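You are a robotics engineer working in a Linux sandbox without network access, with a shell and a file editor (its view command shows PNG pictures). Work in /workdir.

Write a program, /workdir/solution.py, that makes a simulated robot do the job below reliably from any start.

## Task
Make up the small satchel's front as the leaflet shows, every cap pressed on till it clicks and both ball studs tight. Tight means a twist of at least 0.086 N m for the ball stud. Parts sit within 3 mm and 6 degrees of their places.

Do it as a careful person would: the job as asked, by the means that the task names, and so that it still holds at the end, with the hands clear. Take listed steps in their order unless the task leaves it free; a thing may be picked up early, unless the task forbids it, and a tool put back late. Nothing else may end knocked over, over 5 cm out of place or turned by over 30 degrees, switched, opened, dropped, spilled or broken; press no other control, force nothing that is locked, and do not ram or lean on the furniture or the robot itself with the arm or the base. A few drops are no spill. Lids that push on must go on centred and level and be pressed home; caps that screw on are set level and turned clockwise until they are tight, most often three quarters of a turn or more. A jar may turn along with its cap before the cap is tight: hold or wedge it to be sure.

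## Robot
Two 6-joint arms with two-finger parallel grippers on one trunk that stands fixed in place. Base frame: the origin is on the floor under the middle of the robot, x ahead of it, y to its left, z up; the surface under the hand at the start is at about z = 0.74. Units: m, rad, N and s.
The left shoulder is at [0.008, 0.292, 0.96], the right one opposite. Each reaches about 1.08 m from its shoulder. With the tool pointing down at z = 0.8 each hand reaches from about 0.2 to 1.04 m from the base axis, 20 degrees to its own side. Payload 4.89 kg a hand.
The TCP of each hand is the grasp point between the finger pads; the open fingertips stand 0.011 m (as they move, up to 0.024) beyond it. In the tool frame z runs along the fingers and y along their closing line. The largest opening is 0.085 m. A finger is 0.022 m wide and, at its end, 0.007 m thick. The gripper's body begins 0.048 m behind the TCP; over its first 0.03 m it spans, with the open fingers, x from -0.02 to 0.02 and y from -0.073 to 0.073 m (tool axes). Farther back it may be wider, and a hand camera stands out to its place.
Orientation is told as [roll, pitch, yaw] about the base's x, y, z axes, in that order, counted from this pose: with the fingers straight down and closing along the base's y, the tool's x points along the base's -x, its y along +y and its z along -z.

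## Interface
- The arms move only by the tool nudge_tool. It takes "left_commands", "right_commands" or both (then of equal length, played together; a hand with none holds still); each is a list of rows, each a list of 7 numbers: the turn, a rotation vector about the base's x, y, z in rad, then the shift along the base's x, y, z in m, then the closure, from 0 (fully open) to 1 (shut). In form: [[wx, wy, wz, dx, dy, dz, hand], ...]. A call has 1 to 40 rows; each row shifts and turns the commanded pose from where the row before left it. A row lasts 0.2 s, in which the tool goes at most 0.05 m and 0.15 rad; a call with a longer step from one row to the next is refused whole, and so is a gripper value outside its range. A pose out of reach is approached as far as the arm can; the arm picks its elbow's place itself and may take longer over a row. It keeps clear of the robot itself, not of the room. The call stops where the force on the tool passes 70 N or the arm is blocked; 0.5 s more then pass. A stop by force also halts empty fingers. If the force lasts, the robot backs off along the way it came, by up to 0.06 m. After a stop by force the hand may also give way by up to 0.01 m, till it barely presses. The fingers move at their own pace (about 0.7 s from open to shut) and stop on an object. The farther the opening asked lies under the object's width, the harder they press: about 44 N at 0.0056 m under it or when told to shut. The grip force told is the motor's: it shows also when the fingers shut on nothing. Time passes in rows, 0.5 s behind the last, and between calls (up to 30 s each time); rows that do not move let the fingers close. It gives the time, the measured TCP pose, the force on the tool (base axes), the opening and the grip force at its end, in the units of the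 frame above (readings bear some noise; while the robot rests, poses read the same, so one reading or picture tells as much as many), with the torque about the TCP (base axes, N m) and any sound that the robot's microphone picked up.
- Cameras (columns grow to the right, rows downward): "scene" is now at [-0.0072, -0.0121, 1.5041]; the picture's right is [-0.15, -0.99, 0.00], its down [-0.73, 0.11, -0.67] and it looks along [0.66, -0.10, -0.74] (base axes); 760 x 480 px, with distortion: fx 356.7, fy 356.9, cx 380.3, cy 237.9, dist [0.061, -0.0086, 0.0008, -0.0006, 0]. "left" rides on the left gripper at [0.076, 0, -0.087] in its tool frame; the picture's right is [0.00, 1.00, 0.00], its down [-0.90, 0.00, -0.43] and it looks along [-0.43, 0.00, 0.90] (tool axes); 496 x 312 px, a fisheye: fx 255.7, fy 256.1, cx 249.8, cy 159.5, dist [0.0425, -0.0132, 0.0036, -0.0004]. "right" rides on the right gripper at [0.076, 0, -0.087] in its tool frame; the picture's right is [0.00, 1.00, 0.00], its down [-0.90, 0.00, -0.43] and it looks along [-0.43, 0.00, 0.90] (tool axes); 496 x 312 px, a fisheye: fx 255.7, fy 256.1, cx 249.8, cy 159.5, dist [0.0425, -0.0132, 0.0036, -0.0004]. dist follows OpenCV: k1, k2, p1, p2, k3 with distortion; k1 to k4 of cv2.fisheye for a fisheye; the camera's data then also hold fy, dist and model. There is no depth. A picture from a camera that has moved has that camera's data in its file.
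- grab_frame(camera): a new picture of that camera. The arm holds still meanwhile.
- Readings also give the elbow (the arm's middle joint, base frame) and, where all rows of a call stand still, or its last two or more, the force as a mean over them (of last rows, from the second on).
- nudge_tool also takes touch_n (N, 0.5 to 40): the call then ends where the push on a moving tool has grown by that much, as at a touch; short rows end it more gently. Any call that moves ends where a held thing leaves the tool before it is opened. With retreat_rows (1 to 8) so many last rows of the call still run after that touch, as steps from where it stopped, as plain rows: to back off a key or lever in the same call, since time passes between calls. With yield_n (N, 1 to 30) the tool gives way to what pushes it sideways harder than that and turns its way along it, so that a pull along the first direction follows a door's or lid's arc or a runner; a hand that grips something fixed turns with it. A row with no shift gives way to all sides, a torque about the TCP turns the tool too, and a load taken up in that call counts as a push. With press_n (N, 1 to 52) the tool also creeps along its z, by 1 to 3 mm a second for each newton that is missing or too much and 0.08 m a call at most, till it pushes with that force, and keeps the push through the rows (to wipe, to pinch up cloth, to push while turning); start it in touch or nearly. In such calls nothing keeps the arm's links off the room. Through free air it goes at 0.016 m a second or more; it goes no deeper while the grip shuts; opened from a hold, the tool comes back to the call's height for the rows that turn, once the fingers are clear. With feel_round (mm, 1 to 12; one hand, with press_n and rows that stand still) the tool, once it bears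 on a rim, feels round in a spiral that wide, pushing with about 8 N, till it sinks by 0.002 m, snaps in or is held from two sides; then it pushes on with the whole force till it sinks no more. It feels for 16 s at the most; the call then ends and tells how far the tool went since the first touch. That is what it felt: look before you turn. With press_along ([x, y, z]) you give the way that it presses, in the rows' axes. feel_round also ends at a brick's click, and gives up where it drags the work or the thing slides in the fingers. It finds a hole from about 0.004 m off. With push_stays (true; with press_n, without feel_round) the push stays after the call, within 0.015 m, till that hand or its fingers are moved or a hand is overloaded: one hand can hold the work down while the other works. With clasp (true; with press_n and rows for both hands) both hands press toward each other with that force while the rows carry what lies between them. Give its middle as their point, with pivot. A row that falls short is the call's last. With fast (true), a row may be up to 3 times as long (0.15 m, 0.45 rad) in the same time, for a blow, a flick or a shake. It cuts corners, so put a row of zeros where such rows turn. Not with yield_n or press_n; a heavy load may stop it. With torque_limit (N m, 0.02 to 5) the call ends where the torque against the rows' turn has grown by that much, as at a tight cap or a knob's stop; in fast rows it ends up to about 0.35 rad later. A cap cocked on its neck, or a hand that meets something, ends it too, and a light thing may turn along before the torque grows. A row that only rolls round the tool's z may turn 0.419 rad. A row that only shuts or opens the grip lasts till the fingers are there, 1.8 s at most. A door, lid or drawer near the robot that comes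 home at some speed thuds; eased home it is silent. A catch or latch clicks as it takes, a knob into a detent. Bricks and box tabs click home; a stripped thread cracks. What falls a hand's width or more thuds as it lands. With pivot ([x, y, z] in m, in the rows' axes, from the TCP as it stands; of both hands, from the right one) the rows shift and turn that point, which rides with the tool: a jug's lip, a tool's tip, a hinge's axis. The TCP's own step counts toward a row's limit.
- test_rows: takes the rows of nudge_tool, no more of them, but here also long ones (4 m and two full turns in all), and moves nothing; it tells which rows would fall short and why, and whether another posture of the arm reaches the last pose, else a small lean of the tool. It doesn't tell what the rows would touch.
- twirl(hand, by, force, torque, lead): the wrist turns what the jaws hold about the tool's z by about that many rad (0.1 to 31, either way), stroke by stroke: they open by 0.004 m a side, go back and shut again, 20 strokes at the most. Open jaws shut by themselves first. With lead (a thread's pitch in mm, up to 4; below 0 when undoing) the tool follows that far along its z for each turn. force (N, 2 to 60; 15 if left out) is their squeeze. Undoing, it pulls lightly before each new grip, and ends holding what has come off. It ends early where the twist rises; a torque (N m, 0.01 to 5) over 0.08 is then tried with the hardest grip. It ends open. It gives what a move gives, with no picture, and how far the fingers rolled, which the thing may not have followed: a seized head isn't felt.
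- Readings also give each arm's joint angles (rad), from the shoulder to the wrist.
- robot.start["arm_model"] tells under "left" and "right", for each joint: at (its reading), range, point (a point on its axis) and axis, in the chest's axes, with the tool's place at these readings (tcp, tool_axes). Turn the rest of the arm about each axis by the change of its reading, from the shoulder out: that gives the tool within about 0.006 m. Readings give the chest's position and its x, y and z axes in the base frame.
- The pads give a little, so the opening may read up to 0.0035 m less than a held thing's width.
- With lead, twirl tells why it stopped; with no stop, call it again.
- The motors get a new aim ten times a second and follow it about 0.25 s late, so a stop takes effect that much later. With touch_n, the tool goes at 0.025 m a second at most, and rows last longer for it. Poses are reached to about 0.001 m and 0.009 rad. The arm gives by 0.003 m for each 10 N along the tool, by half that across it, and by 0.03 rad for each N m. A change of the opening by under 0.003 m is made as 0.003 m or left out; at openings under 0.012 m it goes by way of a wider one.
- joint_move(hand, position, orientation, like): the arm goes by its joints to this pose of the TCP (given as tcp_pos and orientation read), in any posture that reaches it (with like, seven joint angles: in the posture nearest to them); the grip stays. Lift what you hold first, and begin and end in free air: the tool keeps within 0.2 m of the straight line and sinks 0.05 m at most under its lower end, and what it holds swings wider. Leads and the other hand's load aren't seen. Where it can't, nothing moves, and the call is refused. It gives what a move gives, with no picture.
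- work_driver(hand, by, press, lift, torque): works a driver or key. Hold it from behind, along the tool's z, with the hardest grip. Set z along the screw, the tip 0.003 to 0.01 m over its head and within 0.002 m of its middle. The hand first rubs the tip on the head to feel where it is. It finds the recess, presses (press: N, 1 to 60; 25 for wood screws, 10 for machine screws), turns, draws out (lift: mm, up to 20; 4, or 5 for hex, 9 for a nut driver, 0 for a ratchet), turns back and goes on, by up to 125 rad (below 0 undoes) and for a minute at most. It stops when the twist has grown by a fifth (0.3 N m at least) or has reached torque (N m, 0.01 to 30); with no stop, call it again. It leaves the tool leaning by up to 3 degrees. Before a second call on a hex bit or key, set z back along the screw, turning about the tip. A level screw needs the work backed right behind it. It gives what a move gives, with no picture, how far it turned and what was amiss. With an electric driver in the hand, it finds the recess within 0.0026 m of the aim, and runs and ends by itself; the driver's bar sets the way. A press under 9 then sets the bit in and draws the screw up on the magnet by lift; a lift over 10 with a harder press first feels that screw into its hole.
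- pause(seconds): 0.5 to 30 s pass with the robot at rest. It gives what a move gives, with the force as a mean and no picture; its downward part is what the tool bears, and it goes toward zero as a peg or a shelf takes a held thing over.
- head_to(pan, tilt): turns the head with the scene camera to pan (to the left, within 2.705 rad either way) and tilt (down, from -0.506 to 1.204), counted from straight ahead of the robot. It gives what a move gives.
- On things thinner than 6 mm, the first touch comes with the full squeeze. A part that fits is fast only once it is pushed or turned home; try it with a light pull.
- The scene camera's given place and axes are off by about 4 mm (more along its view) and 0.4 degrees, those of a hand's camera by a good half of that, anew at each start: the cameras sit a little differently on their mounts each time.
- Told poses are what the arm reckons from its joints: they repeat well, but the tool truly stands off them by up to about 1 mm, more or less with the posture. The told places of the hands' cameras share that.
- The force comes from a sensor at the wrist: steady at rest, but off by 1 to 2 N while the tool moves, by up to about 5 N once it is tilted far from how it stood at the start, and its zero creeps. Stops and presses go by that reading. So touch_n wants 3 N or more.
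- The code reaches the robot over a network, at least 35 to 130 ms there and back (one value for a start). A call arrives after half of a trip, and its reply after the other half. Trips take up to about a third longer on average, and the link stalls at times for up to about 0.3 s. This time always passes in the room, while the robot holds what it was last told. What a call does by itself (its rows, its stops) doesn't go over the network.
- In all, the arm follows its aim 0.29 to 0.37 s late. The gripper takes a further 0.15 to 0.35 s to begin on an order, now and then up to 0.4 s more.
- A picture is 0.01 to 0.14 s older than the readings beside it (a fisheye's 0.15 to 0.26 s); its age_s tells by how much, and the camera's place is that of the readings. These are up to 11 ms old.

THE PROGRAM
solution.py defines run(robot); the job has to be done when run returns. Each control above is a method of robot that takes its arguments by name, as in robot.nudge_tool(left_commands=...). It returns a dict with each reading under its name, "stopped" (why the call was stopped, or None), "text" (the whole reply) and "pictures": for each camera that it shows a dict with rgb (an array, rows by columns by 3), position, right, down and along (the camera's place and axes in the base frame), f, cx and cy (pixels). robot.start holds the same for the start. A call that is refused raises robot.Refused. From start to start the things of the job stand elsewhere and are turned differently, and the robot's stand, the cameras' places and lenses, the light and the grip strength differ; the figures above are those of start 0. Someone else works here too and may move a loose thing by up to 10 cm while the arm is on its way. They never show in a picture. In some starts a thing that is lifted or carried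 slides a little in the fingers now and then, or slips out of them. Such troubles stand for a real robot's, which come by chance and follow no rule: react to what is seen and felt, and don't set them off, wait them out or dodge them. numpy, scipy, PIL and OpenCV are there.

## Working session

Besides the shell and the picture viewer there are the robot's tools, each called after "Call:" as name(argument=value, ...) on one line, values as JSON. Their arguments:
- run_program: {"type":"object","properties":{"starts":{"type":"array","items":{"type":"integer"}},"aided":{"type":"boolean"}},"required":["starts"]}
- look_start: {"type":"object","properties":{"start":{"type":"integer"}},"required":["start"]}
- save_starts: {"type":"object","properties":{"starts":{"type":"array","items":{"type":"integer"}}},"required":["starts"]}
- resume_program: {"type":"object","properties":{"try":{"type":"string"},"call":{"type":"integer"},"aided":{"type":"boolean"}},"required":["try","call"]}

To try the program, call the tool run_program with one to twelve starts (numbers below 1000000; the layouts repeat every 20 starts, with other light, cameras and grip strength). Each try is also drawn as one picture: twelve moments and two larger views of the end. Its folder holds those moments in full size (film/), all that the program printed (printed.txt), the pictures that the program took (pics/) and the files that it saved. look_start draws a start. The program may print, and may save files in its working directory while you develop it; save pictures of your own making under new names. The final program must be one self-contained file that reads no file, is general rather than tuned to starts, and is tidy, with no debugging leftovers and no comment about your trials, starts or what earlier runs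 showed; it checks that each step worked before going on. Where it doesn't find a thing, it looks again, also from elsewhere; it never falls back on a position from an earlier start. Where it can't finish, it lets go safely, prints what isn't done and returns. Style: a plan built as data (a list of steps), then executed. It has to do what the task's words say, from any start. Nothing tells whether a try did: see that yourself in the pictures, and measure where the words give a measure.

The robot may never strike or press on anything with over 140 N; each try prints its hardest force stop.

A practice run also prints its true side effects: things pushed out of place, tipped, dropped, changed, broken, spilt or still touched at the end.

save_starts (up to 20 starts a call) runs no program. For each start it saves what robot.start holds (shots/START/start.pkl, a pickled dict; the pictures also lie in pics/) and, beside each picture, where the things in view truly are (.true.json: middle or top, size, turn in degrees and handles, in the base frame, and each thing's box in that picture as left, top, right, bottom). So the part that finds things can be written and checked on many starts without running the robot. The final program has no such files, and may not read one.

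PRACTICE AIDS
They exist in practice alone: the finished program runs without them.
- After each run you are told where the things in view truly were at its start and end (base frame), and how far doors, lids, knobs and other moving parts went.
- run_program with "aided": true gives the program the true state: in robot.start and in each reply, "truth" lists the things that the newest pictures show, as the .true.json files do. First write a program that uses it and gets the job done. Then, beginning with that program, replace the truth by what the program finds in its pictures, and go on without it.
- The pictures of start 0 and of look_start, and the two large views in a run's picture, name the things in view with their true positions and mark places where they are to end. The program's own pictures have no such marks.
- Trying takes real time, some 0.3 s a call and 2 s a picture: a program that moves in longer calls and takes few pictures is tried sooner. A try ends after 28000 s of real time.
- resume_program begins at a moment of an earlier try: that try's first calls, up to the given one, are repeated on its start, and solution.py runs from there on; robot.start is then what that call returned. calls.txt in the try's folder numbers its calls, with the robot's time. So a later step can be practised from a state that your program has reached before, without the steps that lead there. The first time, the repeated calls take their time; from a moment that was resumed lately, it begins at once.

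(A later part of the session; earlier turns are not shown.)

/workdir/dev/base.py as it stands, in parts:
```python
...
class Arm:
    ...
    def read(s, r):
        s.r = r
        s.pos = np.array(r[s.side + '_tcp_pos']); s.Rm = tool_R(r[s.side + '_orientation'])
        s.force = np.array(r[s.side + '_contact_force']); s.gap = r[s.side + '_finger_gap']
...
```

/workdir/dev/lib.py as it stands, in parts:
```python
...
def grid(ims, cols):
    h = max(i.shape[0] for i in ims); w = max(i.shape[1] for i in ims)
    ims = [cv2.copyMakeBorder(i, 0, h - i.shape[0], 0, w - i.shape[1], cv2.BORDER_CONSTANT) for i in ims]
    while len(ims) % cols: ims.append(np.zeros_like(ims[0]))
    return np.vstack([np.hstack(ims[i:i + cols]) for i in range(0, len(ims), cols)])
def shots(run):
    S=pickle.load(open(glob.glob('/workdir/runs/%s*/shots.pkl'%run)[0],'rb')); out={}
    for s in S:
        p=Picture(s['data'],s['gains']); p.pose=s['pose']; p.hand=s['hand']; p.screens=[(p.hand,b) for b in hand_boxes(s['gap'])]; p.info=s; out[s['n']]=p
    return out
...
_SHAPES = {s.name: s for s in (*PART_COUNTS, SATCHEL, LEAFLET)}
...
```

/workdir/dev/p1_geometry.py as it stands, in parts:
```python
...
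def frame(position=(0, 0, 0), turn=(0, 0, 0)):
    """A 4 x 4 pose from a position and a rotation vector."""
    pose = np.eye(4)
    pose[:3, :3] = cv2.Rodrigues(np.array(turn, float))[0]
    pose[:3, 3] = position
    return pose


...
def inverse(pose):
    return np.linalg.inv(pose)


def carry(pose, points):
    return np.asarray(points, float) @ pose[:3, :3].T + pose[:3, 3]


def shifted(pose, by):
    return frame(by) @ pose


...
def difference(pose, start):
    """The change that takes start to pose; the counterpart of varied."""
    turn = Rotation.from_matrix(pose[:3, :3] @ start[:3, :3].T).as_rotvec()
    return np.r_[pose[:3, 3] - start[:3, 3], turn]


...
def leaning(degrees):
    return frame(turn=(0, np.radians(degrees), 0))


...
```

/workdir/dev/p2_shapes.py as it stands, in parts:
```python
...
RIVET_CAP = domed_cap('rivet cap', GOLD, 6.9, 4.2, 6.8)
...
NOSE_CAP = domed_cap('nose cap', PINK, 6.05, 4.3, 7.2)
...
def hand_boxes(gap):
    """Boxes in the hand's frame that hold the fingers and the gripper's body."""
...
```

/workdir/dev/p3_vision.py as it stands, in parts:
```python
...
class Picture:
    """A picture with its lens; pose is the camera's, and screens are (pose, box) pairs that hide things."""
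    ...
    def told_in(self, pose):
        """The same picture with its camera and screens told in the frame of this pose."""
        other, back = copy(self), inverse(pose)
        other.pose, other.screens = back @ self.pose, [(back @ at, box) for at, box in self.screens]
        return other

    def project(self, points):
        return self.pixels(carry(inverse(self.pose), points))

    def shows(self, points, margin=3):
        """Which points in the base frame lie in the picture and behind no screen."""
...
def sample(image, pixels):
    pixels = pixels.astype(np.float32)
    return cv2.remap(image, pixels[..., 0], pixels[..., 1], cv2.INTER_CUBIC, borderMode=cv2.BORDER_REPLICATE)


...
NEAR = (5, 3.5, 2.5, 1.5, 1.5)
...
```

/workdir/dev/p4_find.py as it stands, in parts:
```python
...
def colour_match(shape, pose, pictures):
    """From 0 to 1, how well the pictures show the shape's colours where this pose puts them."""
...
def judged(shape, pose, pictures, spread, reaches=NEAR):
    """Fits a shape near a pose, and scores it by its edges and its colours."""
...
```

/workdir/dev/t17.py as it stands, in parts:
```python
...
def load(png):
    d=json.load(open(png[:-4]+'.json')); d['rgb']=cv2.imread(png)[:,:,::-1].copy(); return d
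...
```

```bash
cd /workdir; cat dev/t29.py; cat dev/debug.py; cat dev/mc.sh; cat dev/build.sh; cat dev/ed.py
```

```text
exec(open('/workdir/dev/lib.py').read())
C=pickle.load(open('/tmp/held.pkl','rb')); R=[]
def pic(s):
    p=Picture(s['data'],s['gains']); p.pose=s['pose']; p.hand=s['hand']; p.screens=[(p.hand,b) for b in hand_boxes(s['gap'])]; return p
if __name__=='__main__':
  for c in C:
    shape=_SHAPES[c['shape']]
    if not isinstance(shape,Turned): continue
    p=pic(c['shot']); q=p.told_in(p.hand); load=inverse(p.hand)@c['pose']; y0=load[1,3]; load[1,3]=0; down=-p.hand[2,:3]
    r=[judged(shape,shifted(load,down*z*1e-3),[q],[1.5,0.08,0.08,0,0,0],NEAR[1:]) for z in (0,2.5,5,7.5)]
    R.append((c,y0*1e3,[(t.score,*(difference(t.pose,load)[:3]*1e3)) for t in r],(c['d'][:3]@p.hand[:3,:3])))
  for name in sorted({r[0]['shape'] for r in R}):
    X=[r for r in R if r[0]['shape']==name]; A=np.array([r[2][0] for r in X]); O=np.array([r[3] for r in X])
    pc=lambda a:np.percentile(a,[0,3,25,50,75,97,100])
    print(name,len(X),'\n score',pc(A[:,0]),'old',pc([r[0]['score'] for r in X]),'\n dx',pc(A[:,1]),'old',pc(O[:,0]),'\n y',pc(A[:,2]),'old',pc(O[:,1]+[r[1] for r in X]),'\n gain',pc([max(x[0] for x in r[2][1:])-r[2][0][0] for r in X]))
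    for c,y0,r,o in X:
        if r[0][0]<0.33 or abs(r[0][1])>1.1 or max(x[0] for x in r[1:])>r[0][0]+0.04: print('    ',c['run'],c['n'],'feel',c['feel'],'old %.2f'%c['score'],' | '.join('%.2f dx%.1f'%(x[0],x[1]) for x in r))


# ================================================================ DEV ONLY
import pickle, time, traceback, io, os
np.set_printoptions(precision=2, suppress=True, linewidth=220)
RESUME = None
class Slip(Trouble): pass
INJECT = None
_log = open('log.txt', 'w'); _S = dict(calls=0, t=0.0, pics=0, depth=0, shots=[])
def LOG(*a):
    print('[%4d %6.1f p%d]' % (_S['calls'], _S['t'], _S['pics']), ' ' * _S['depth'], *a, file=_log, flush=True)
_SHAPES = {s.name: s for s in (*PART_COUNTS, SATCHEL, LEAFLET)}
class _Spy:
    def __init__(self, robot):
        self._r = robot; self.start = robot.start; self.Refused = robot.Refused
    def __getattr__(self, name):
        f = getattr(self._r, name)
        def call(**k):
            r = f(**k); _S['calls'] += 1; _S['t'] = r.get('time', _S['t'])
            if name == 'grab_frame':
                _S['pics'] += 1
            if 'truth' in r: _S['truth'] = r['truth']
            heard = [l for l in r.get('text', '').splitlines() if l.startswith('heard')]
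            st = r.get('stopped')
            if heard or (st and 'as much as was asked' not in st) or name == 'twirl':
                LOG('   >', name, heard, (st or '')[:150], {q: r[q] for q in ('fingers rolled', 'strokes') if q in r})
            _S['last'] = r if name != 'grab_frame' else _S.get('last')
            return r
        return call
def _pack(o, memo):
    if isinstance(o, Shape): return ('#shape', o.name)
    if isinstance(o, _Spy): return ('#robot',)
    if isinstance(o, cycle): return ('#cycle',)
    if isinstance(o, (list, tuple)): return type(o)(_pack(x, memo) for x in o)
    if type(o).__name__ in globals() and hasattr(o, '__dict__') and type(o).__module__ == Job.__module__:
        return ('#obj', type(o).__name__, {k: _pack(v, memo) for k, v in o.__dict__.items()})
    return o
def _unpack(o, robot):
    if isinstance(o, tuple) and o and isinstance(o[0], str) and o[0].startswith('#'):
        if o[0] == '#shape': return _SHAPES[o[1]]
        if o[0] == '#robot': return robot
        if o[0] == '#cycle': return None
        r = object.__new__(globals()[o[1]]); r.__dict__.update({k: _unpack(v, robot) for k, v in o[2].items()})
        if o[1] == 'Hand': r.__dict__.setdefault('shortfalls', 0)
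        if o[1] == 'Room': r.__dict__.setdefault('doubted', [])
        return r
    if isinstance(o, (list, tuple)): return type(o)(_unpack(x, robot) for x in o)
    return o
def _dump(o, name): pickle.dump(_pack(o, {}), open(name, 'wb'))
def _load(name, robot=None): return _unpack(pickle.load(open(name, 'rb')), robot)
def P6(T): return '(%.1f %.1f %.1f y%.1f t%.1f)' % (*(T[:3, 3] * 1e3), np.degrees(yaw_of(T)), np.degrees(tilt_of(T)))
def _show(x):
    if isinstance(x, np.ndarray): return P6(x) if x.shape == (4, 4) else str(x * 1e3) if x.size <= 6 else 'arr'
    if isinstance(x, Thing): return '%s%s s%.2f' % (x.shape.name, P6(x.pose), x.score)
    if isinstance(x, Move): return 'Move %s %s c%.1f hand%s -> %s %s' % (x.hand.side, _show(x.thing), x.cost, P6(x.thing.pose @ x.grasp.pose), P6(x.goal @ x.grasp.pose), 'final' if x.final else 'STAGE lean %.0f part%s' % (x.grasp.lean, P6(x.goal)))
    if isinstance(x, Drag): return 'Drag %s %s c%.1f hand%s way %s' % (x.hand.side, _show(x.thing), x.cost, P6(x.pose), x.way * 1e3)
    if isinstance(x, Hand): return x.side
    if isinstance(x, Fit): return 'Fit%s sh%.2f' % (P6(x.pose), x.share)
    if isinstance(x, Shape): return x.name
    if isinstance(x, (float, np.floating)): return '%.4g' % x
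    if isinstance(x, (Step, str, bool, int, np.bool_)) or x is None: return str(x)
    return type(x).__name__
def _trace(cls, name, after=None, before=True):
    f = getattr(cls, name, None)
    if f is None: return
    def g(self, *a, **k):
        if before: LOG(name, *map(_show, a))
        _S['depth'] += 1
        try: r = f(self, *a, **k)
        except Exception as e:
            _S['depth'] -= 1; LOG('!!', name, type(e).__name__, e); raise
        _S['depth'] -= 1
        if after: LOG('=' + name, after(self, r, *a))
        return r
    setattr(cls, name, g)
def _force(h): return 'F%s' % np.array(_S['last'].get(h.side + '_contact_force'))
for _n in ('pick', 'put_on', 'set_down', 'press_home', 'screw_tight', 'confirm', 'search', 'refind_satchel', 'inspect', 'drag', 'square'): _trace(Job, _n)
_trace(Job, 'choose', lambda s, r, *a: _show(r) + ' cpu %.0f' % time.process_time(), False)
_trace(Job, 'follow_board', lambda s, r, *a: '%s %s' % (r, [b.mean(0) * 1e3 for b in s.room.boards]))
_trace(Job, 'calibrate', lambda s, r, h: '%s mount %s rise %.1f sat %s' % (h.side, difference(h.mount, CAMERA_MOUNT) * 1e3, h.rise * 1e3, P6(s.room.satchel)), False)
_trace(Job, 'check_load', lambda s, r: 'gap %.1f grip %.0f load %s' % (s.hand.gap * 1e3, s.hand.grip, P6(s.load.pose)), False)
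_trace(Job, 'check_satchel', lambda s, r, *a: '%s %s' % (r, P6(s.room.satchel)), False)
_trace(Room, 'laid_out', lambda s, r, *a: ''.join('\n          ' + _show(t) for t in r), False)
def _truths(v):
    T = _S.get('truth') or []; T = T['things'] if isinstance(T, dict) else T
    return ''.join('\n            true %s %s' % (t['name'], np.array(t['centre']) * 1e3) for t in T if t['name'] == _S.get('shape'))
_trace(Room, 'strays', lambda s, r, v, *a: 'cpu %.0f' % time.process_time() + ''.join('\n          ' + _show(t) for t in r[:4]) + _truths(v), False)
_trace(Hand, 'feel', lambda s, r, g, *a: '%.1f xy %s %s %s' % (r * 1e3, (s.pose[:2, 3] - g[:2, 3]) * 1e3, _force(s), a), False)
_trace(Hand, 'set_gap', lambda s, r, g: 'asked %.1f gap %.1f grip %.0f %s' % (g * 1e3, s.gap * 1e3, s.grip, _force(s)), False)
_judged = judged
def judged(shape, pose, pictures, *a, **k):
    import sys
    r = _judged(shape, pose, pictures, *a, **k)
    who = sys._getframe(1).f_code.co_name
    if who in ('spotted', 'check_load', 'confirm'):
        LOG('judged in', who, _show(r), 'col %.2f' % colour_match(shape, r.pose, pictures), 'd', difference(r.pose, pose) * 1e3)
    return r
_best = best
def best(things):
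    import sys
    r = _best(things)
    if sys._getframe(1).f_code.co_name == 'square': LOG('square sees', _show(r))
    return r
_develop = Hand.develop
def _develop2(self, data):
    p = _develop(self, data)
    _S['shots'].append(dict(n=_S['pics'], call=_S['calls'], side=self.side, data=data, gains=self.gains, pose=p.pose, hand=p.hand, gap=self.gap, truth=_S.get('truth')))
    return p
Hand.develop = _develop2
def _save(job, name):
    ov = job.room.overview; ov.cache = {}
    job.room.overview = None; _dump(job, name); job.room.overview = ov
    if not os.path.exists('overview.pkl'): _dump(ov, 'overview.pkl')
def _index(step): return next(i for i, s in enumerate(PLAN) if s is step)
_do = Job.do
def _do2(self, step):
    k = _index(step); _S['shape'] = step.shape.name; LOG('======', k, step, 'cpu %.0f real %.0f' % (time.process_time(), time.time() - _S['t0']))
    _save(self, 'job%02d.pkl' % k); _S['drop'] = bool(INJECT) and (k in INJECT or k + 100 in INJECT or k + 400 in INJECT); _S['flip'] = bool(INJECT) and k + 100 in INJECT
    _S['askew'] = bool(INJECT) and k + 200 in INJECT; _S['drag'] = bool(INJECT) and k + 400 in INJECT
    if INJECT and k + 300 in INJECT:
        room = self.room; b = next(b for b in room.boards if covers(b, room.loose_of(step.shape)[0].middle)); c = b.mean(0)
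        way = np.array([-0.05, 0.03, 0]) if k != 4 else np.array([-0.015, -0.02, 0])
        LOG('@@@@ BOARD BELIEF MOVED', c * 1e3, len(room.shift_board(b, carry(level(c + way, 0.1) @ frame(-c), b))))
    if not INJECT: return _do(self, step)
    try: return _do(self, step)
    except GiveUp as e:
        LOG('@@@@ GAVE UP', k, e); print('gave up', k, e); self.lost_at = self.hand.pose[:3, 3]; self.free_hand(); self.lost_at = None
        for t in self.room.loose_of(step.shape):
            if t.inspected: self.room.forget(t)
        self.room.fitted.append((step.shape, shifted(step.seat, (0, 0, -0.03))))
_travel = Job.travel
def _travel2(self, goal):
    import sys
    if not (_S.get('drop') and self.load and sys._getframe(1).f_code.co_name == 'hover'): return _travel(self, goal)
    _S['drop'] = False; hand = self.hand
    if _S['flip']:
        space = Space(self.room); spot = self.room.free_spots(None)[0]
        pose = min((level(spot + 0.028 * UP, yaw) @ leaning(76) for yaw in YAWS), key=lambda p: space.rate(hand, p, 0.03))
        _travel(self, pose); hand.set_gap(FULL_GAP); hand.move(hand.pose @ frame(0.04 * UP)); LOG('@@@@ TIPPED', self.load.shape.name, P6(hand.pose))
        raise Slip('injected')
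    rows = hand.rows(way_to(Space(self.room), hand, goal, self.load.points[::3]))
    rng = np.random.default_rng(int(abs(hand.pose[0, 3]) * 1e7)); k = int(rng.uniform(0.15, 0.95) * len(rows))
    hand.ask_gap(hand.gap + 0.008); rows = (rows[:k] + [r[:6] + [hand.closure] for r in rows[k:k + 3]])
    hand.play(rows); LOG('@@@@ DROPPED', self.load.shape.name, k, P6(hand.pose))
    raise Slip('injected')
Job.travel = _travel2
Job.do = _do2
_put_on = Job.put_on
Job.put_on = lambda self, step, seat: _put_on(self, step, seat @ level((0, 0, 0), -0.25 * np.sign(seat[0, 3])) if _S.get('askew') else seat)
_confirm = Job.confirm
Job.confirm = lambda self, step: None if _S.get('askew') else _confirm(self, step)
_choose = Job.choose
def _choose2(self, step):
    if any(t.inspected for t in self.room.loose_of(step.shape)): _save(self, 'choose%04d.pkl' % _S['calls'])
    for t in [t for t in self.room.loose_of(step.shape) if t.inspected and _S.get('drag')]:
        _S['drag'] = False; d = drag_free(self.room, self.hands, t); LOG('@@@@ FORCED', _show(d))
        if d: return d
    return _choose(self, step)
Job.choose = _choose2
_run = run
def run(robot):
    spy = _Spy(robot); _S['t0'] = t0 = time.time()
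    global INJECT
    try:
        if isinstance(INJECT, list):
            m = re.search(r'start(\d+)', os.getcwd()); n = int(m[1]) if m else int(abs(robot.start['left_tcp_pos'][0]) * 1e4)
            only, INJECT = INJECT[n % len(INJECT)]; LOG(os.getcwd(), n, only, INJECT)
            Job.do = lambda self, step: _do2(self, step) if _index(step) in only else None
        if RESUME:
            folder, k = RESUME
            def ready(self):
                self.__dict__.update({a: b for a, b in _load('%s/job%02d.pkl' % (folder, k), spy).__dict__.items() if a not in ('pans', 'offsets')}); self.room.overview = _load(folder + '/overview.pkl')
                self.room.failures = list(self.room.failures); return True
            Job.survey = ready
            Job.do = lambda self, step: _do2(self, step) if _index(step) >= k else None
        _run(spy)
    except Exception:
        LOG(traceback.format_exc()); print(traceback.format_exc()[-600:])
    finally:
        LOG('END cpu %.0f real %.0f' % (time.process_time(), time.time() - t0))
        pickle.dump(_S['shots'], open('shots.pkl', 'wb'))
cd /workdir; export OMP_NUM_THREADS=1 OPENBLAS_NUM_THREADS=1
for s in 1 2 3 4; do python3 dev/t15.py $s ${1:-30} & done; wait
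python3 - <<'P'
exec(open('/workdir/dev/lib.py').read())
R=sum((pickle.load(open('/tmp/mc%d.pkl'%s,'rb')) for s in (1,2,3,4)),[]); ims=[]
print(len(R),'max time',max(r[4] for r in R),'mean',np.mean([r[4] for r in R]))
for n,k,out,im,t in R:
    if any('DRAG' in o or 'FAIL' in o for o in out) or len(out)>3: print(n,k,' | '.join(o[:34] for o in out),'%.0fs'%t); ims.append(im)
cv2.imwrite('pics/cases.png',grid(ims[:20],5))
P
#!/bin/bash
# build.sh [clean | FOLDER STEP]
cd /workdir
if [ "$1" = clean ]; then cat dev/p[0-9]_*.py > solution.py; else cat dev/p[0-9]_*.py dev/debug.py > solution.py; fi
if [ -n "$2" ]; then sed -i "s|^RESUME = None|RESUME = ('/workdir/runs/$1', $2)|" solution.py; fi
python3 -c "import ast;ast.parse(open('/workdir/solution.py').read())"
if [ -n "$INJECT" ]; then sed -i "s|^INJECT = None|INJECT = $INJECT|" solution.py; fi
def sub(f,a,b):
    import glob
    f=glob.glob('/workdir/dev/%s*.py'%f)[0]; s=open(f).read(); assert s.count(a)==1,(f,a,s.count(a)); open(f,'w').write(s.replace(a,b))
def between(f,a,b,new):
    import glob
    f=glob.glob('/workdir/dev/%s*.py'%f)[0]; s=open(f).read(); i=s.index(a); j=s.index(b,i) if b else len(s); open(f,'w').write(s[:i]+new+s[j:])
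```

```bash
cd /workdir; export OMP_NUM_THREADS=1 OPENBLAS_NUM_THREADS=1; cp -r dev old/dev_031; cat dev/t28.py; cat dev/lib.py; time python3 dev/t29.py 2>&1 | cut -c1-200 | head -70
```

```text
# in-hand readings on logged pictures
exec(open('/workdir/dev/lib.py').read())
import re
out=[]
for f in sorted(glob.glob('runs/029_*/log.txt')+glob.glob('runs/030_*/log.txt')):
    L=open(f).read().splitlines(); run=f.split('/')[1]; S=None
    for i,l in enumerate(L):
        if 'judged in check_load' in l and 'judged in check_load' in L[i+1]:
            m=re.search(r'p(\d+)\].*check_load (.*)\((.*)\) s([\d.]+) col ([\d.]+) d \[(.*)\]',l); shape=_SHAPES[m[2]]
            if not any('put_on' in x for x in L[i-1:i]): continue
            S=S or {s['n']:s for s in pickle.load(open('runs/%s/shots.pkl'%run,'rb'))}
            v=[float(x.lstrip('yt')) for x in m[3].split()]; d=np.array(m[6].split(),float)
            pose=level((np.array(v[:3])-d[:3])*1e-3,np.radians(v[3])-d[5]*1e-3)
            fe=next((re.search(r'=feel (\S+)',x)[1] for x in L[i+2:i+6] if '=feel' in x),'nan')
            out.append(dict(run=run,n=int(m[1]),shape=m[2],pose=pose,shot={k:x for k,x in S[int(m[1])].items() if k!='truth'},score=float(m[4]),d=d,feel=float(fe)))
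pickle.dump(out,open('/tmp/held.pkl','wb')); print(len(out))
import pickle, glob, os, sys, json, time
for _f in sorted(glob.glob('/workdir/dev/p[0-9]_*.py')):
    exec(compile(open(_f).read(), _f, 'exec'))
np.set_printoptions(precision=2, suppress=True, linewidth=200)
def overlay(pic, items, scale=3, box=None):
    im = cv2.resize((np.clip(pic.rgb[:, :, ::-1],0,1) * 255).astype(np.uint8), None, fx=scale, fy=scale, interpolation=cv2.INTER_CUBIC)
    allp = []
    for shape, T in items:
        pts, n, found, off, w = match_edges(pic, shape, inverse(pic.pose) @ T, 1.5)
        for (u, v), o, ww in zip(pic.project(carry(T, pts)), off, w):
            c = (0, 255, 0) if ww > 0.4 and abs(o) < 0.7 else (255, 0, 255)
            cv2.circle(im, (int(round((u + .5) * scale - .5)), int(round((v + .5) * scale - .5))), 0 if scale < 5 else 1, c, -1)
            allp.append((u, v))
    if box is not None:
        cu, cv_ = (np.mean(allp, 0) if len(box) == 2 else box[2:]) if (allp or len(box) > 2) else (248, 156)
        im = cv2.getRectSubPix(im, (box[0] * scale, box[1] * scale), (float(int(cu * scale)) + .5, float(int(cv_ * scale)) + .5))
    return im
def grid(ims, cols):
    h = max(i.shape[0] for i in ims); w = max(i.shape[1] for i in ims)
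    ims = [cv2.copyMakeBorder(i, 0, h - i.shape[0], 0, w - i.shape[1], cv2.BORDER_CONSTANT) for i in ims]
    while len(ims) % cols: ims.append(np.zeros_like(ims[0]))
    return np.vstack([np.hstack(ims[i:i + cols]) for i in range(0, len(ims), cols)])
def shots(run):
    S=pickle.load(open(glob.glob('/workdir/runs/%s*/shots.pkl'%run)[0],'rb')); out={}
    for s in S:
        p=Picture(s['data'],s['gains']); p.pose=s['pose']; p.hand=s['hand']; p.screens=[(p.hand,b) for b in hand_boxes(s['gap'])]; p.info=s; out[s['n']]=p
    return out
def raw(p,scale=2): return cv2.resize(p.info['data']['rgb'][:,:,::-1],None,fx=scale,fy=scale,interpolation=cv2.INTER_CUBIC)
_d=open('/workdir/dev/debug.py').read()
class _Spy: pass
_SHAPES = {s.name: s for s in (*PART_COUNTS, SATCHEL, LEAFLET)}
exec(_d[_d.index('def _pack'):_d.index('def _trace')])
def job_at(run,k):
    f=glob.glob('/workdir/runs/%s*/'%run)[0]; j=_load(f+'job%02d.pkl'%k); j.room.overview=_load(f+'overview.pkl'); return j
ball stud 49 
 score [0.17 0.25 0.5  0.56 0.58 0.65 0.66] old [0.15 0.3  0.5  0.56 0.59 0.64 0.66] 
 dx [-1.13 -0.62 -0.19 -0.05  0.07  1.2   1.49] old [-1.11 -0.52 -0.14 -0.04  0.18  1.14  1.22] 
 y [-0.05 -0.02 -0.01 -0.01 -0.    0.02  0.03] old [-1.11 -0.4  -0.2  -0.1  -0.02  0.2   0.38] 
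 gain [-0.41 -0.36 -0.16 -0.14 -0.07  0.1   0.16]
     029_start47 99 feel 12.1 old 0.15 0.17 dx-1.1 | 0.16 dx0.3 | 0.18 dx-0.1 | 0.30 dx-0.8
     029_start49 79 feel 4.5 old 0.24 0.23 dx1.5 | 0.39 dx-0.2 | 0.37 dx1.2 | 0.15 dx-0.4
     030_start58 134 feel 2.6 old 0.47 0.45 dx1.2 | 0.12 dx-0.0 | 0.22 dx-0.9 | 0.20 dx-1.0
     030_start62 122 feel 6.0 old 0.62 0.58 dx1.2 | 0.10 dx-0.2 | 0.23 dx-1.7 | 0.19 dx0.4
     030_start62 133 feel 12.0 old 0.37 0.27 dx-0.0 | 0.32 dx0.5 | 0.30 dx-1.6 | 0.31 dx-0.4
eye cap 48 
 score [0.42 0.47 0.58 0.66 0.74 0.82 0.85] old [0.41 0.43 0.59 0.66 0.73 0.83 0.85] 
 dx [-0.74 -0.57 -0.18  0.02  0.29  0.54  0.56] old [-0.85 -0.54 -0.17  0.04  0.27  0.47  0.55] 
 y [-0.02 -0.02 -0.01 -0.    0.    0.01  0.01] old [-0.69 -0.4  -0.13 -0.05  0.07  0.25  0.33] 
 gain [-0.67 -0.57 -0.11 -0.06 -0.    0.08  0.09]
     029_start46 33 feel 2.8 old 0.80 0.76 dx-0.4 | 0.83 dx1.4 | 0.15 dx-0.8 | 0.17 dx0.3
     029_start51 33 feel 2.0 old 0.44 0.46 dx-0.0 | 0.55 dx1.8 | 0.15 dx-0.3 | 0.13 dx0.8
     029_start53 36 feel 2.6 old 0.58 0.57 dx0.0 | 0.64 dx1.5 | 0.17 dx-0.8 | 0.15 dx0.5
     030_start59 36 feel 2.7 old 0.41 0.49 dx0.3 | 0.54 dx1.8 | 0.20 dx-0.8 | 0.19 dx0.5
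     030_start67 33 feel 2.9 old 0.43 0.42 dx-0.2 | 0.48 dx1.6 | 0.10 dx-0.9 | 0.10 dx0.0
     030_start68 38 feel 2.1 old 0.57 0.56 dx0.1 | 0.65 dx2.0 | 0.13 dx-0.3 | 0.10 dx0.8
nose cap 24 
 score [0.37 0.39 0.58 0.68 0.8  0.86 0.88] old [0.38 0.39 0.58 0.72 0.8  0.87 0.89] 
 dx [-0.51 -0.4  -0.16  0.02  0.09  0.51  0.54] old [-0.5  -0.34 -0.19  0.05  0.12  0.55  0.72] 
 y [-0.02 -0.02 -0.01 -0.01  0.    0.01  0.01] old [-0.27 -0.25 -0.15 -0.03  0.04  0.11  0.14] 
 gain [-0.64 -0.59 -0.11 -0.01  0.03  0.1   0.11]
     029_start46 30 feel 2.9 old 0.67 0.67 dx0.1 | 0.71 dx1.9 | 0.06 dx-1.4 | 0.05 dx-0.1
     029_start47 30 feel 3.2 old 0.47 0.46 dx0.0 | 0.56 dx2.0 | 0.54 dx3.8 | 0.46 dx5.7
     030_start58 82 feel 3.3 old 0.80 0.80 dx0.3 | 0.85 dx2.2 | 0.10 dx-1.3 | 0.10 dx0.3
     030_start60 30 feel 2.8 old 0.73 0.66 dx-0.3 | 0.77 dx1.7 | 0.14 dx-0.9 | 0.11 dx0.5
     030_start69 30 feel 2.8 old 0.82 0.81 dx0.0 | 0.86 dx1.6 | 0.22 dx-1.7 | 0.28 dx-0.5
rivet cap 146 
 score [0.   0.34 0.52 0.6  0.67 0.75 0.79] old [0.   0.33 0.51 0.61 0.67 0.76 0.79] 
 dx [-0.67 -0.31 -0.01  0.2   0.44  0.75  1.1 ] old [-1.96 -0.32 -0.    0.19  0.43  0.8   1.24] 
 y [-0.03 -0.02 -0.01 -0.    0.    0.01  0.02] old [-1.47 -0.39 -0.11 -0.06  0.03  0.18  0.26] 
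 gain [-0.61 -0.55 -0.37 -0.15 -0.09  0.01  0.09]
     029_start49 54 feel 2.2 old 0.35 0.32 dx0.7 | 0.05 dx0.9 | 0.14 dx-0.0 | 0.13 dx0.8
     030_start59 64 feel 2.7 old 0.33 0.33 dx0.6 | 0.35 dx2.3 | 0.05 dx-0.1 | 0.06 dx0.3
     030_start62 73 feel nan old 0.00 0.00 dx-0.2 | 0.00 dx-0.6 | 0.00 dx0.6 | 0.00 dx1.6
     030_start65 57 feel 2.3 old 0.34 0.34 dx0.5 | 0.43 dx2.3 | 0.09 dx0.3 | 0.14 dx0.2
     030_start65 71 feel 2.8 old 0.55 0.54 dx1.1 | 0.46 dx3.1 | 0.13 dx1.4 | 0.13 dx3.3
     030_start68 84 feel 4.5 old 0.24 0.32 dx0.7 | 0.09 dx0.3 | 0.18 dx-0.3 | 0.15 dx1.0
silver concho 46 
 score [0.18 0.55 0.67 0.73 0.76 0.79 0.79] old [0.48 0.55 0.67 0.73 0.76 0.79 0.8 ] 
 dx [-0.42 -0.31  0.03  0.15  0.37  0.59  0.7 ] old [-0.47 -0.32  0.01  0.12  0.29  0.68  2.08] 
 y [-0.05 -0.03 -0.02 -0.01  0.    0.02  0.03] old [-0.23 -0.19 -0.07 -0.04  0.01  0.13  0.16] 
 gain [-0.56 -0.55 -0.49 -0.45 -0.15 -0.07  0.01]
     030_start65 82 feel 1.5 old 0.48 0.18 dx0.5 | 0.18 dx2.1 | 0.05 dx1.0 | 0.03 dx1.2
real	0m48.314s
user	0m44.143s
sys	0m4.166s
```

```bash
cd /workdir; export OMP_NUM_THREADS=1 OPENBLAS_NUM_THREADS=1; cat > dev/t30.py <<'P'
exec(open('/workdir/dev/lib.py').read())
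C=pickle.load(open('/tmp/held.pkl','rb')); R=[]
def pic(s):
    p=Picture(s['data'],s['gains']); p.pose=s['pose']; p.hand=s['hand']; p.screens=[(p.hand,b) for b in hand_boxes(s['gap'])]; return p
part=int(sys.argv[1])
for c in C[part::2]:
    shape=_SHAPES[c['shape']]
    if not isinstance(shape,Turned): continue
    p=pic(c['shot']); q=p.told_in(p.hand); load=inverse(p.hand)@c['pose']; load[1,3]=0
    r=[judged(shape,shifted(load,(x*1e-3,0,0)),[q],[1.5,0.08,0.08,0,0,0],NEAR[1:]) for x in (0,-6,-4,-2,2,4)]
    r=[(t.score,difference(t.pose,load)[0]*1e3) for t in r]
    far=max([(0,0)]+[x for x in r if abs(x[1])>1.6])
    near=max([(0,0)]+[x for x in r if abs(x[1])<=1.6])
    if far[0]>near[0]-0.15 or near[0]<0.36: print(c['run'],c['n'],c['shape'],'feel',c['feel'],'nom %.2f %.1f'%r[0],'near %.2f %.1f'%near,'far %.2f %.1f'%far)
P
(python3 dev/t30.py 0 & python3 dev/t30.py 1; wait) | sort
```

```text
029_start47 55 rivet cap feel 2.4 nom 0.36 -0.0 near 0.36 -0.0 far 0.33 2.1
029_start47 99 ball stud feel 12.1 nom 0.17 -1.1 near 0.17 -1.1 far 0.30 -7.2
029_start49 54 rivet cap feel 2.2 nom 0.32 0.7 near 0.34 1.4 far 0.13 4.3
029_start49 79 ball stud feel 4.5 nom 0.23 1.5 near 0.23 1.5 far 0.34 -1.6
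029_start50 88 rivet cap feel 2.8 nom 0.39 -0.4 near 0.40 -0.5 far 0.25 2.4
029_start55 51 rivet cap feel 2.4 nom 0.48 -0.3 near 0.48 -0.3 far 0.47 2.4
029_start57 52 rivet cap feel 2.5 nom 0.61 0.3 near 0.61 0.3 far 0.49 2.8
030_start58 134 ball stud feel 2.6 nom 0.45 1.2 near 0.46 1.3 far 0.34 2.7
030_start59 54 rivet cap feel 2.5 nom 0.48 0.1 near 0.48 0.1 far 0.46 2.8
030_start59 64 rivet cap feel 2.7 nom 0.33 0.6 near 0.33 0.6 far 0.36 2.2
030_start60 54 rivet cap feel 2.6 nom 0.44 0.1 near 0.44 0.1 far 0.35 3.2
030_start62 133 ball stud feel 12.0 nom 0.27 -0.0 near 0.27 -0.0 far 0.27 -1.7
030_start62 73 rivet cap feel nan nom 0.00 -0.2 near 0.00 0.0 far 0.00 4.6
030_start64 70 rivet cap feel 2.4 nom 0.45 0.0 near 0.45 0.0 far 0.40 3.0
030_start65 57 rivet cap feel 2.3 nom 0.34 0.5 near 0.34 0.5 far 0.16 -6.3
030_start65 60 rivet cap feel 5.4 nom 0.34 0.7 near 0.34 0.7 far 0.39 2.7
030_start65 82 silver concho feel 1.5 nom 0.18 0.5 near 0.18 0.5 far 0.49 2.5
030_start67 51 rivet cap feel 2.3 nom 0.56 0.1 near 0.56 0.1 far 0.46 2.7
030_start68 56 rivet cap feel 2.7 nom 0.34 0.4 near 0.34 0.4 far 0.22 2.8
030_start68 59 rivet cap feel 1.9 nom 0.46 0.5 near 0.46 0.5 far 0.39 2.9
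030_start68 69 rivet cap feel 1.2 nom 0.33 0.5 near 0.33 0.5 far 0.37 4.3
030_start68 84 rivet cap feel 4.5 nom 0.32 0.7 near 0.32 0.7 far 0.26 3.6
030_start69 51 rivet cap feel 2.1 nom 0.41 0.2 near 0.41 0.2 far 0.34 2.7
```

```bash
cd /workdir; grep -n "spotted" runs/030_start58/log.txt | awk '{print}' | grep -v "s0.[4-9]" | cut -c1-200; echo; grep -h "spotted\|in confirm" runs/029_*/log.txt runs/030_*/log.txt | grep -v "s0.[4-9]" | cut -c1-180 | head -60
```

```text
91:[ 124  283.6 p43]   judged in spotted rivet cap(523.3 -244.5 747.0 y0.0 t180.0) s0.12 col 0.20 d [-0.84  0.18  0.21  0.   -0.   -0.  ]
105:[ 142  317.3 p50]   judged in spotted rivet cap(523.8 -244.2 746.9 y0.0 t180.0) s0.05 col 0.08 d [-0.16  0.58  0.11  0.   -0.   -0.  ]
118:[ 160  353.2 p57]   judged in spotted rivet cap(524.0 -244.8 746.9 y0.0 t180.0) s0.00 col 0.00 d [ 0.13 -0.06  0.14  0.    0.   -0.  ]

[ 371  655.1 p75]   judged in spotted closing strap(716.7 -221.5 761.1 y-103.3 t0.0) s0.32 col 0.42 d [ 0.21 -0.18  0.06 -0.   -0.   -2.58]
[ 360  715.8 p78]   judged in spotted ball stud(823.2 -331.3 754.1 y-93.2 t49.3) s0.35 col 0.92 d [-0.8   0.1   0.07  0.    0.   30.79]
[ 124  283.6 p43]   judged in spotted rivet cap(523.3 -244.5 747.0 y0.0 t180.0) s0.12 col 0.20 d [-0.84  0.18  0.21  0.   -0.   -0.  ]
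[ 142  317.3 p50]   judged in spotted rivet cap(523.8 -244.2 746.9 y0.0 t180.0) s0.05 col 0.08 d [-0.16  0.58  0.11  0.   -0.   -0.  ]
[ 160  353.2 p57]   judged in spotted rivet cap(524.0 -244.8 746.9 y0.0 t180.0) s0.00 col 0.00 d [ 0.13 -0.06  0.14  0.    0.   -0.  ]
[ 286  509.2 p63]   judged in spotted rivet cap(599.5 -571.6 748.0 y0.0 t0.0) s0.20 col 0.98 d [-0.25 -1.05 -0.    0.    0.    0.  ]
[ 182  359.9 p40]   judged in confirm closing strap(658.6 16.9 789.9 y-87.8 t0.1) s0.39 col 0.50 d [-0.06 -0.01 -0.07  0.33  1.41 -5.54]
[ 147  294.4 p36]   judged in spotted nose cap(539.0 -524.9 747.3 y0.0 t180.0) s0.26 col 0.38 d [-0.05 -0.13  0.14  0.   -0.    0.  ]
[ 440 1013.0 p93]   judged in spotted ball stud(783.5 -357.5 756.2 y26.5 t90.0) s0.00 col 0.00 d [-1.56  1.42 -0.   -0.    0.   15.83]
```

```bash
cd /workdir; export OMP_NUM_THREADS=1 OPENBLAS_NUM_THREADS=1; cat > /tmp/t.py <<'P'
exec(open('/workdir/dev/lib.py').read())
ims=[]
for run,n,shape,pos in (('030_start58',43,RIVET_CAP,(523.3,-244.5,747.0)),('030_start58',50,RIVET_CAP,(523.8,-244.2,746.9)),('030_start58',57,RIVET_CAP,(524,-244.8,746.9)),('030_start64',36,NOSE_CAP,(539,-524.9,747.3)),('030_start62',36,NOSE_CAP,(539,-524.9,747.3))):
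    p=shots(run).get(n); T=frame(np.array(pos)*1e-3)@leaning(180)
    if p is None or not p.shows(T[:3,3]): continue
    px=p.project(carry(T,shape.inner)); raw_=cv2.GaussianBlur(p.info['data']['rgb'].astype(np.float32)/255,(0,0),0.6)
    v=sample(raw_,px[None])[0]; burnt=np.clip((v/np.maximum(raw_.max((0,1)),0.85)-0.93)/0.05,0,1)
    print(run,n,'white %.2f'%burnt.min(1).mean(),np.median(v,0),raw_.max((0,1)),'col %.2f'%colour_match(shape,T,[p]))
    u,w=px.mean(0); ims.append(cv2.resize(cv2.getRectSubPix(p.info['data']['rgb'][:,:,::-1].copy(),(60,60),(float(u),float(w))),None,fx=5,fy=5,interpolation=cv2.INTER_CUBIC))
cv2.imwrite('/tmp/a.png',grid(ims,4))
P
python3 /tmp/t.py
```

```text
030_start58 43 white 0.00 [0.96 0.93 0.57] [0.98 0.97 0.92] col 0.20
030_start58 50 white 0.02 [0.98 0.96 0.68] [1.   0.99 0.9 ] col 0.08
030_start58 57 white 0.00 [0.93 0.92 0.67] [0.95 0.94 0.84] col 0.00
030_start64 36 white 0.00 [0.84 0.63 0.63] [1.   1.   0.79] col 0.38
```

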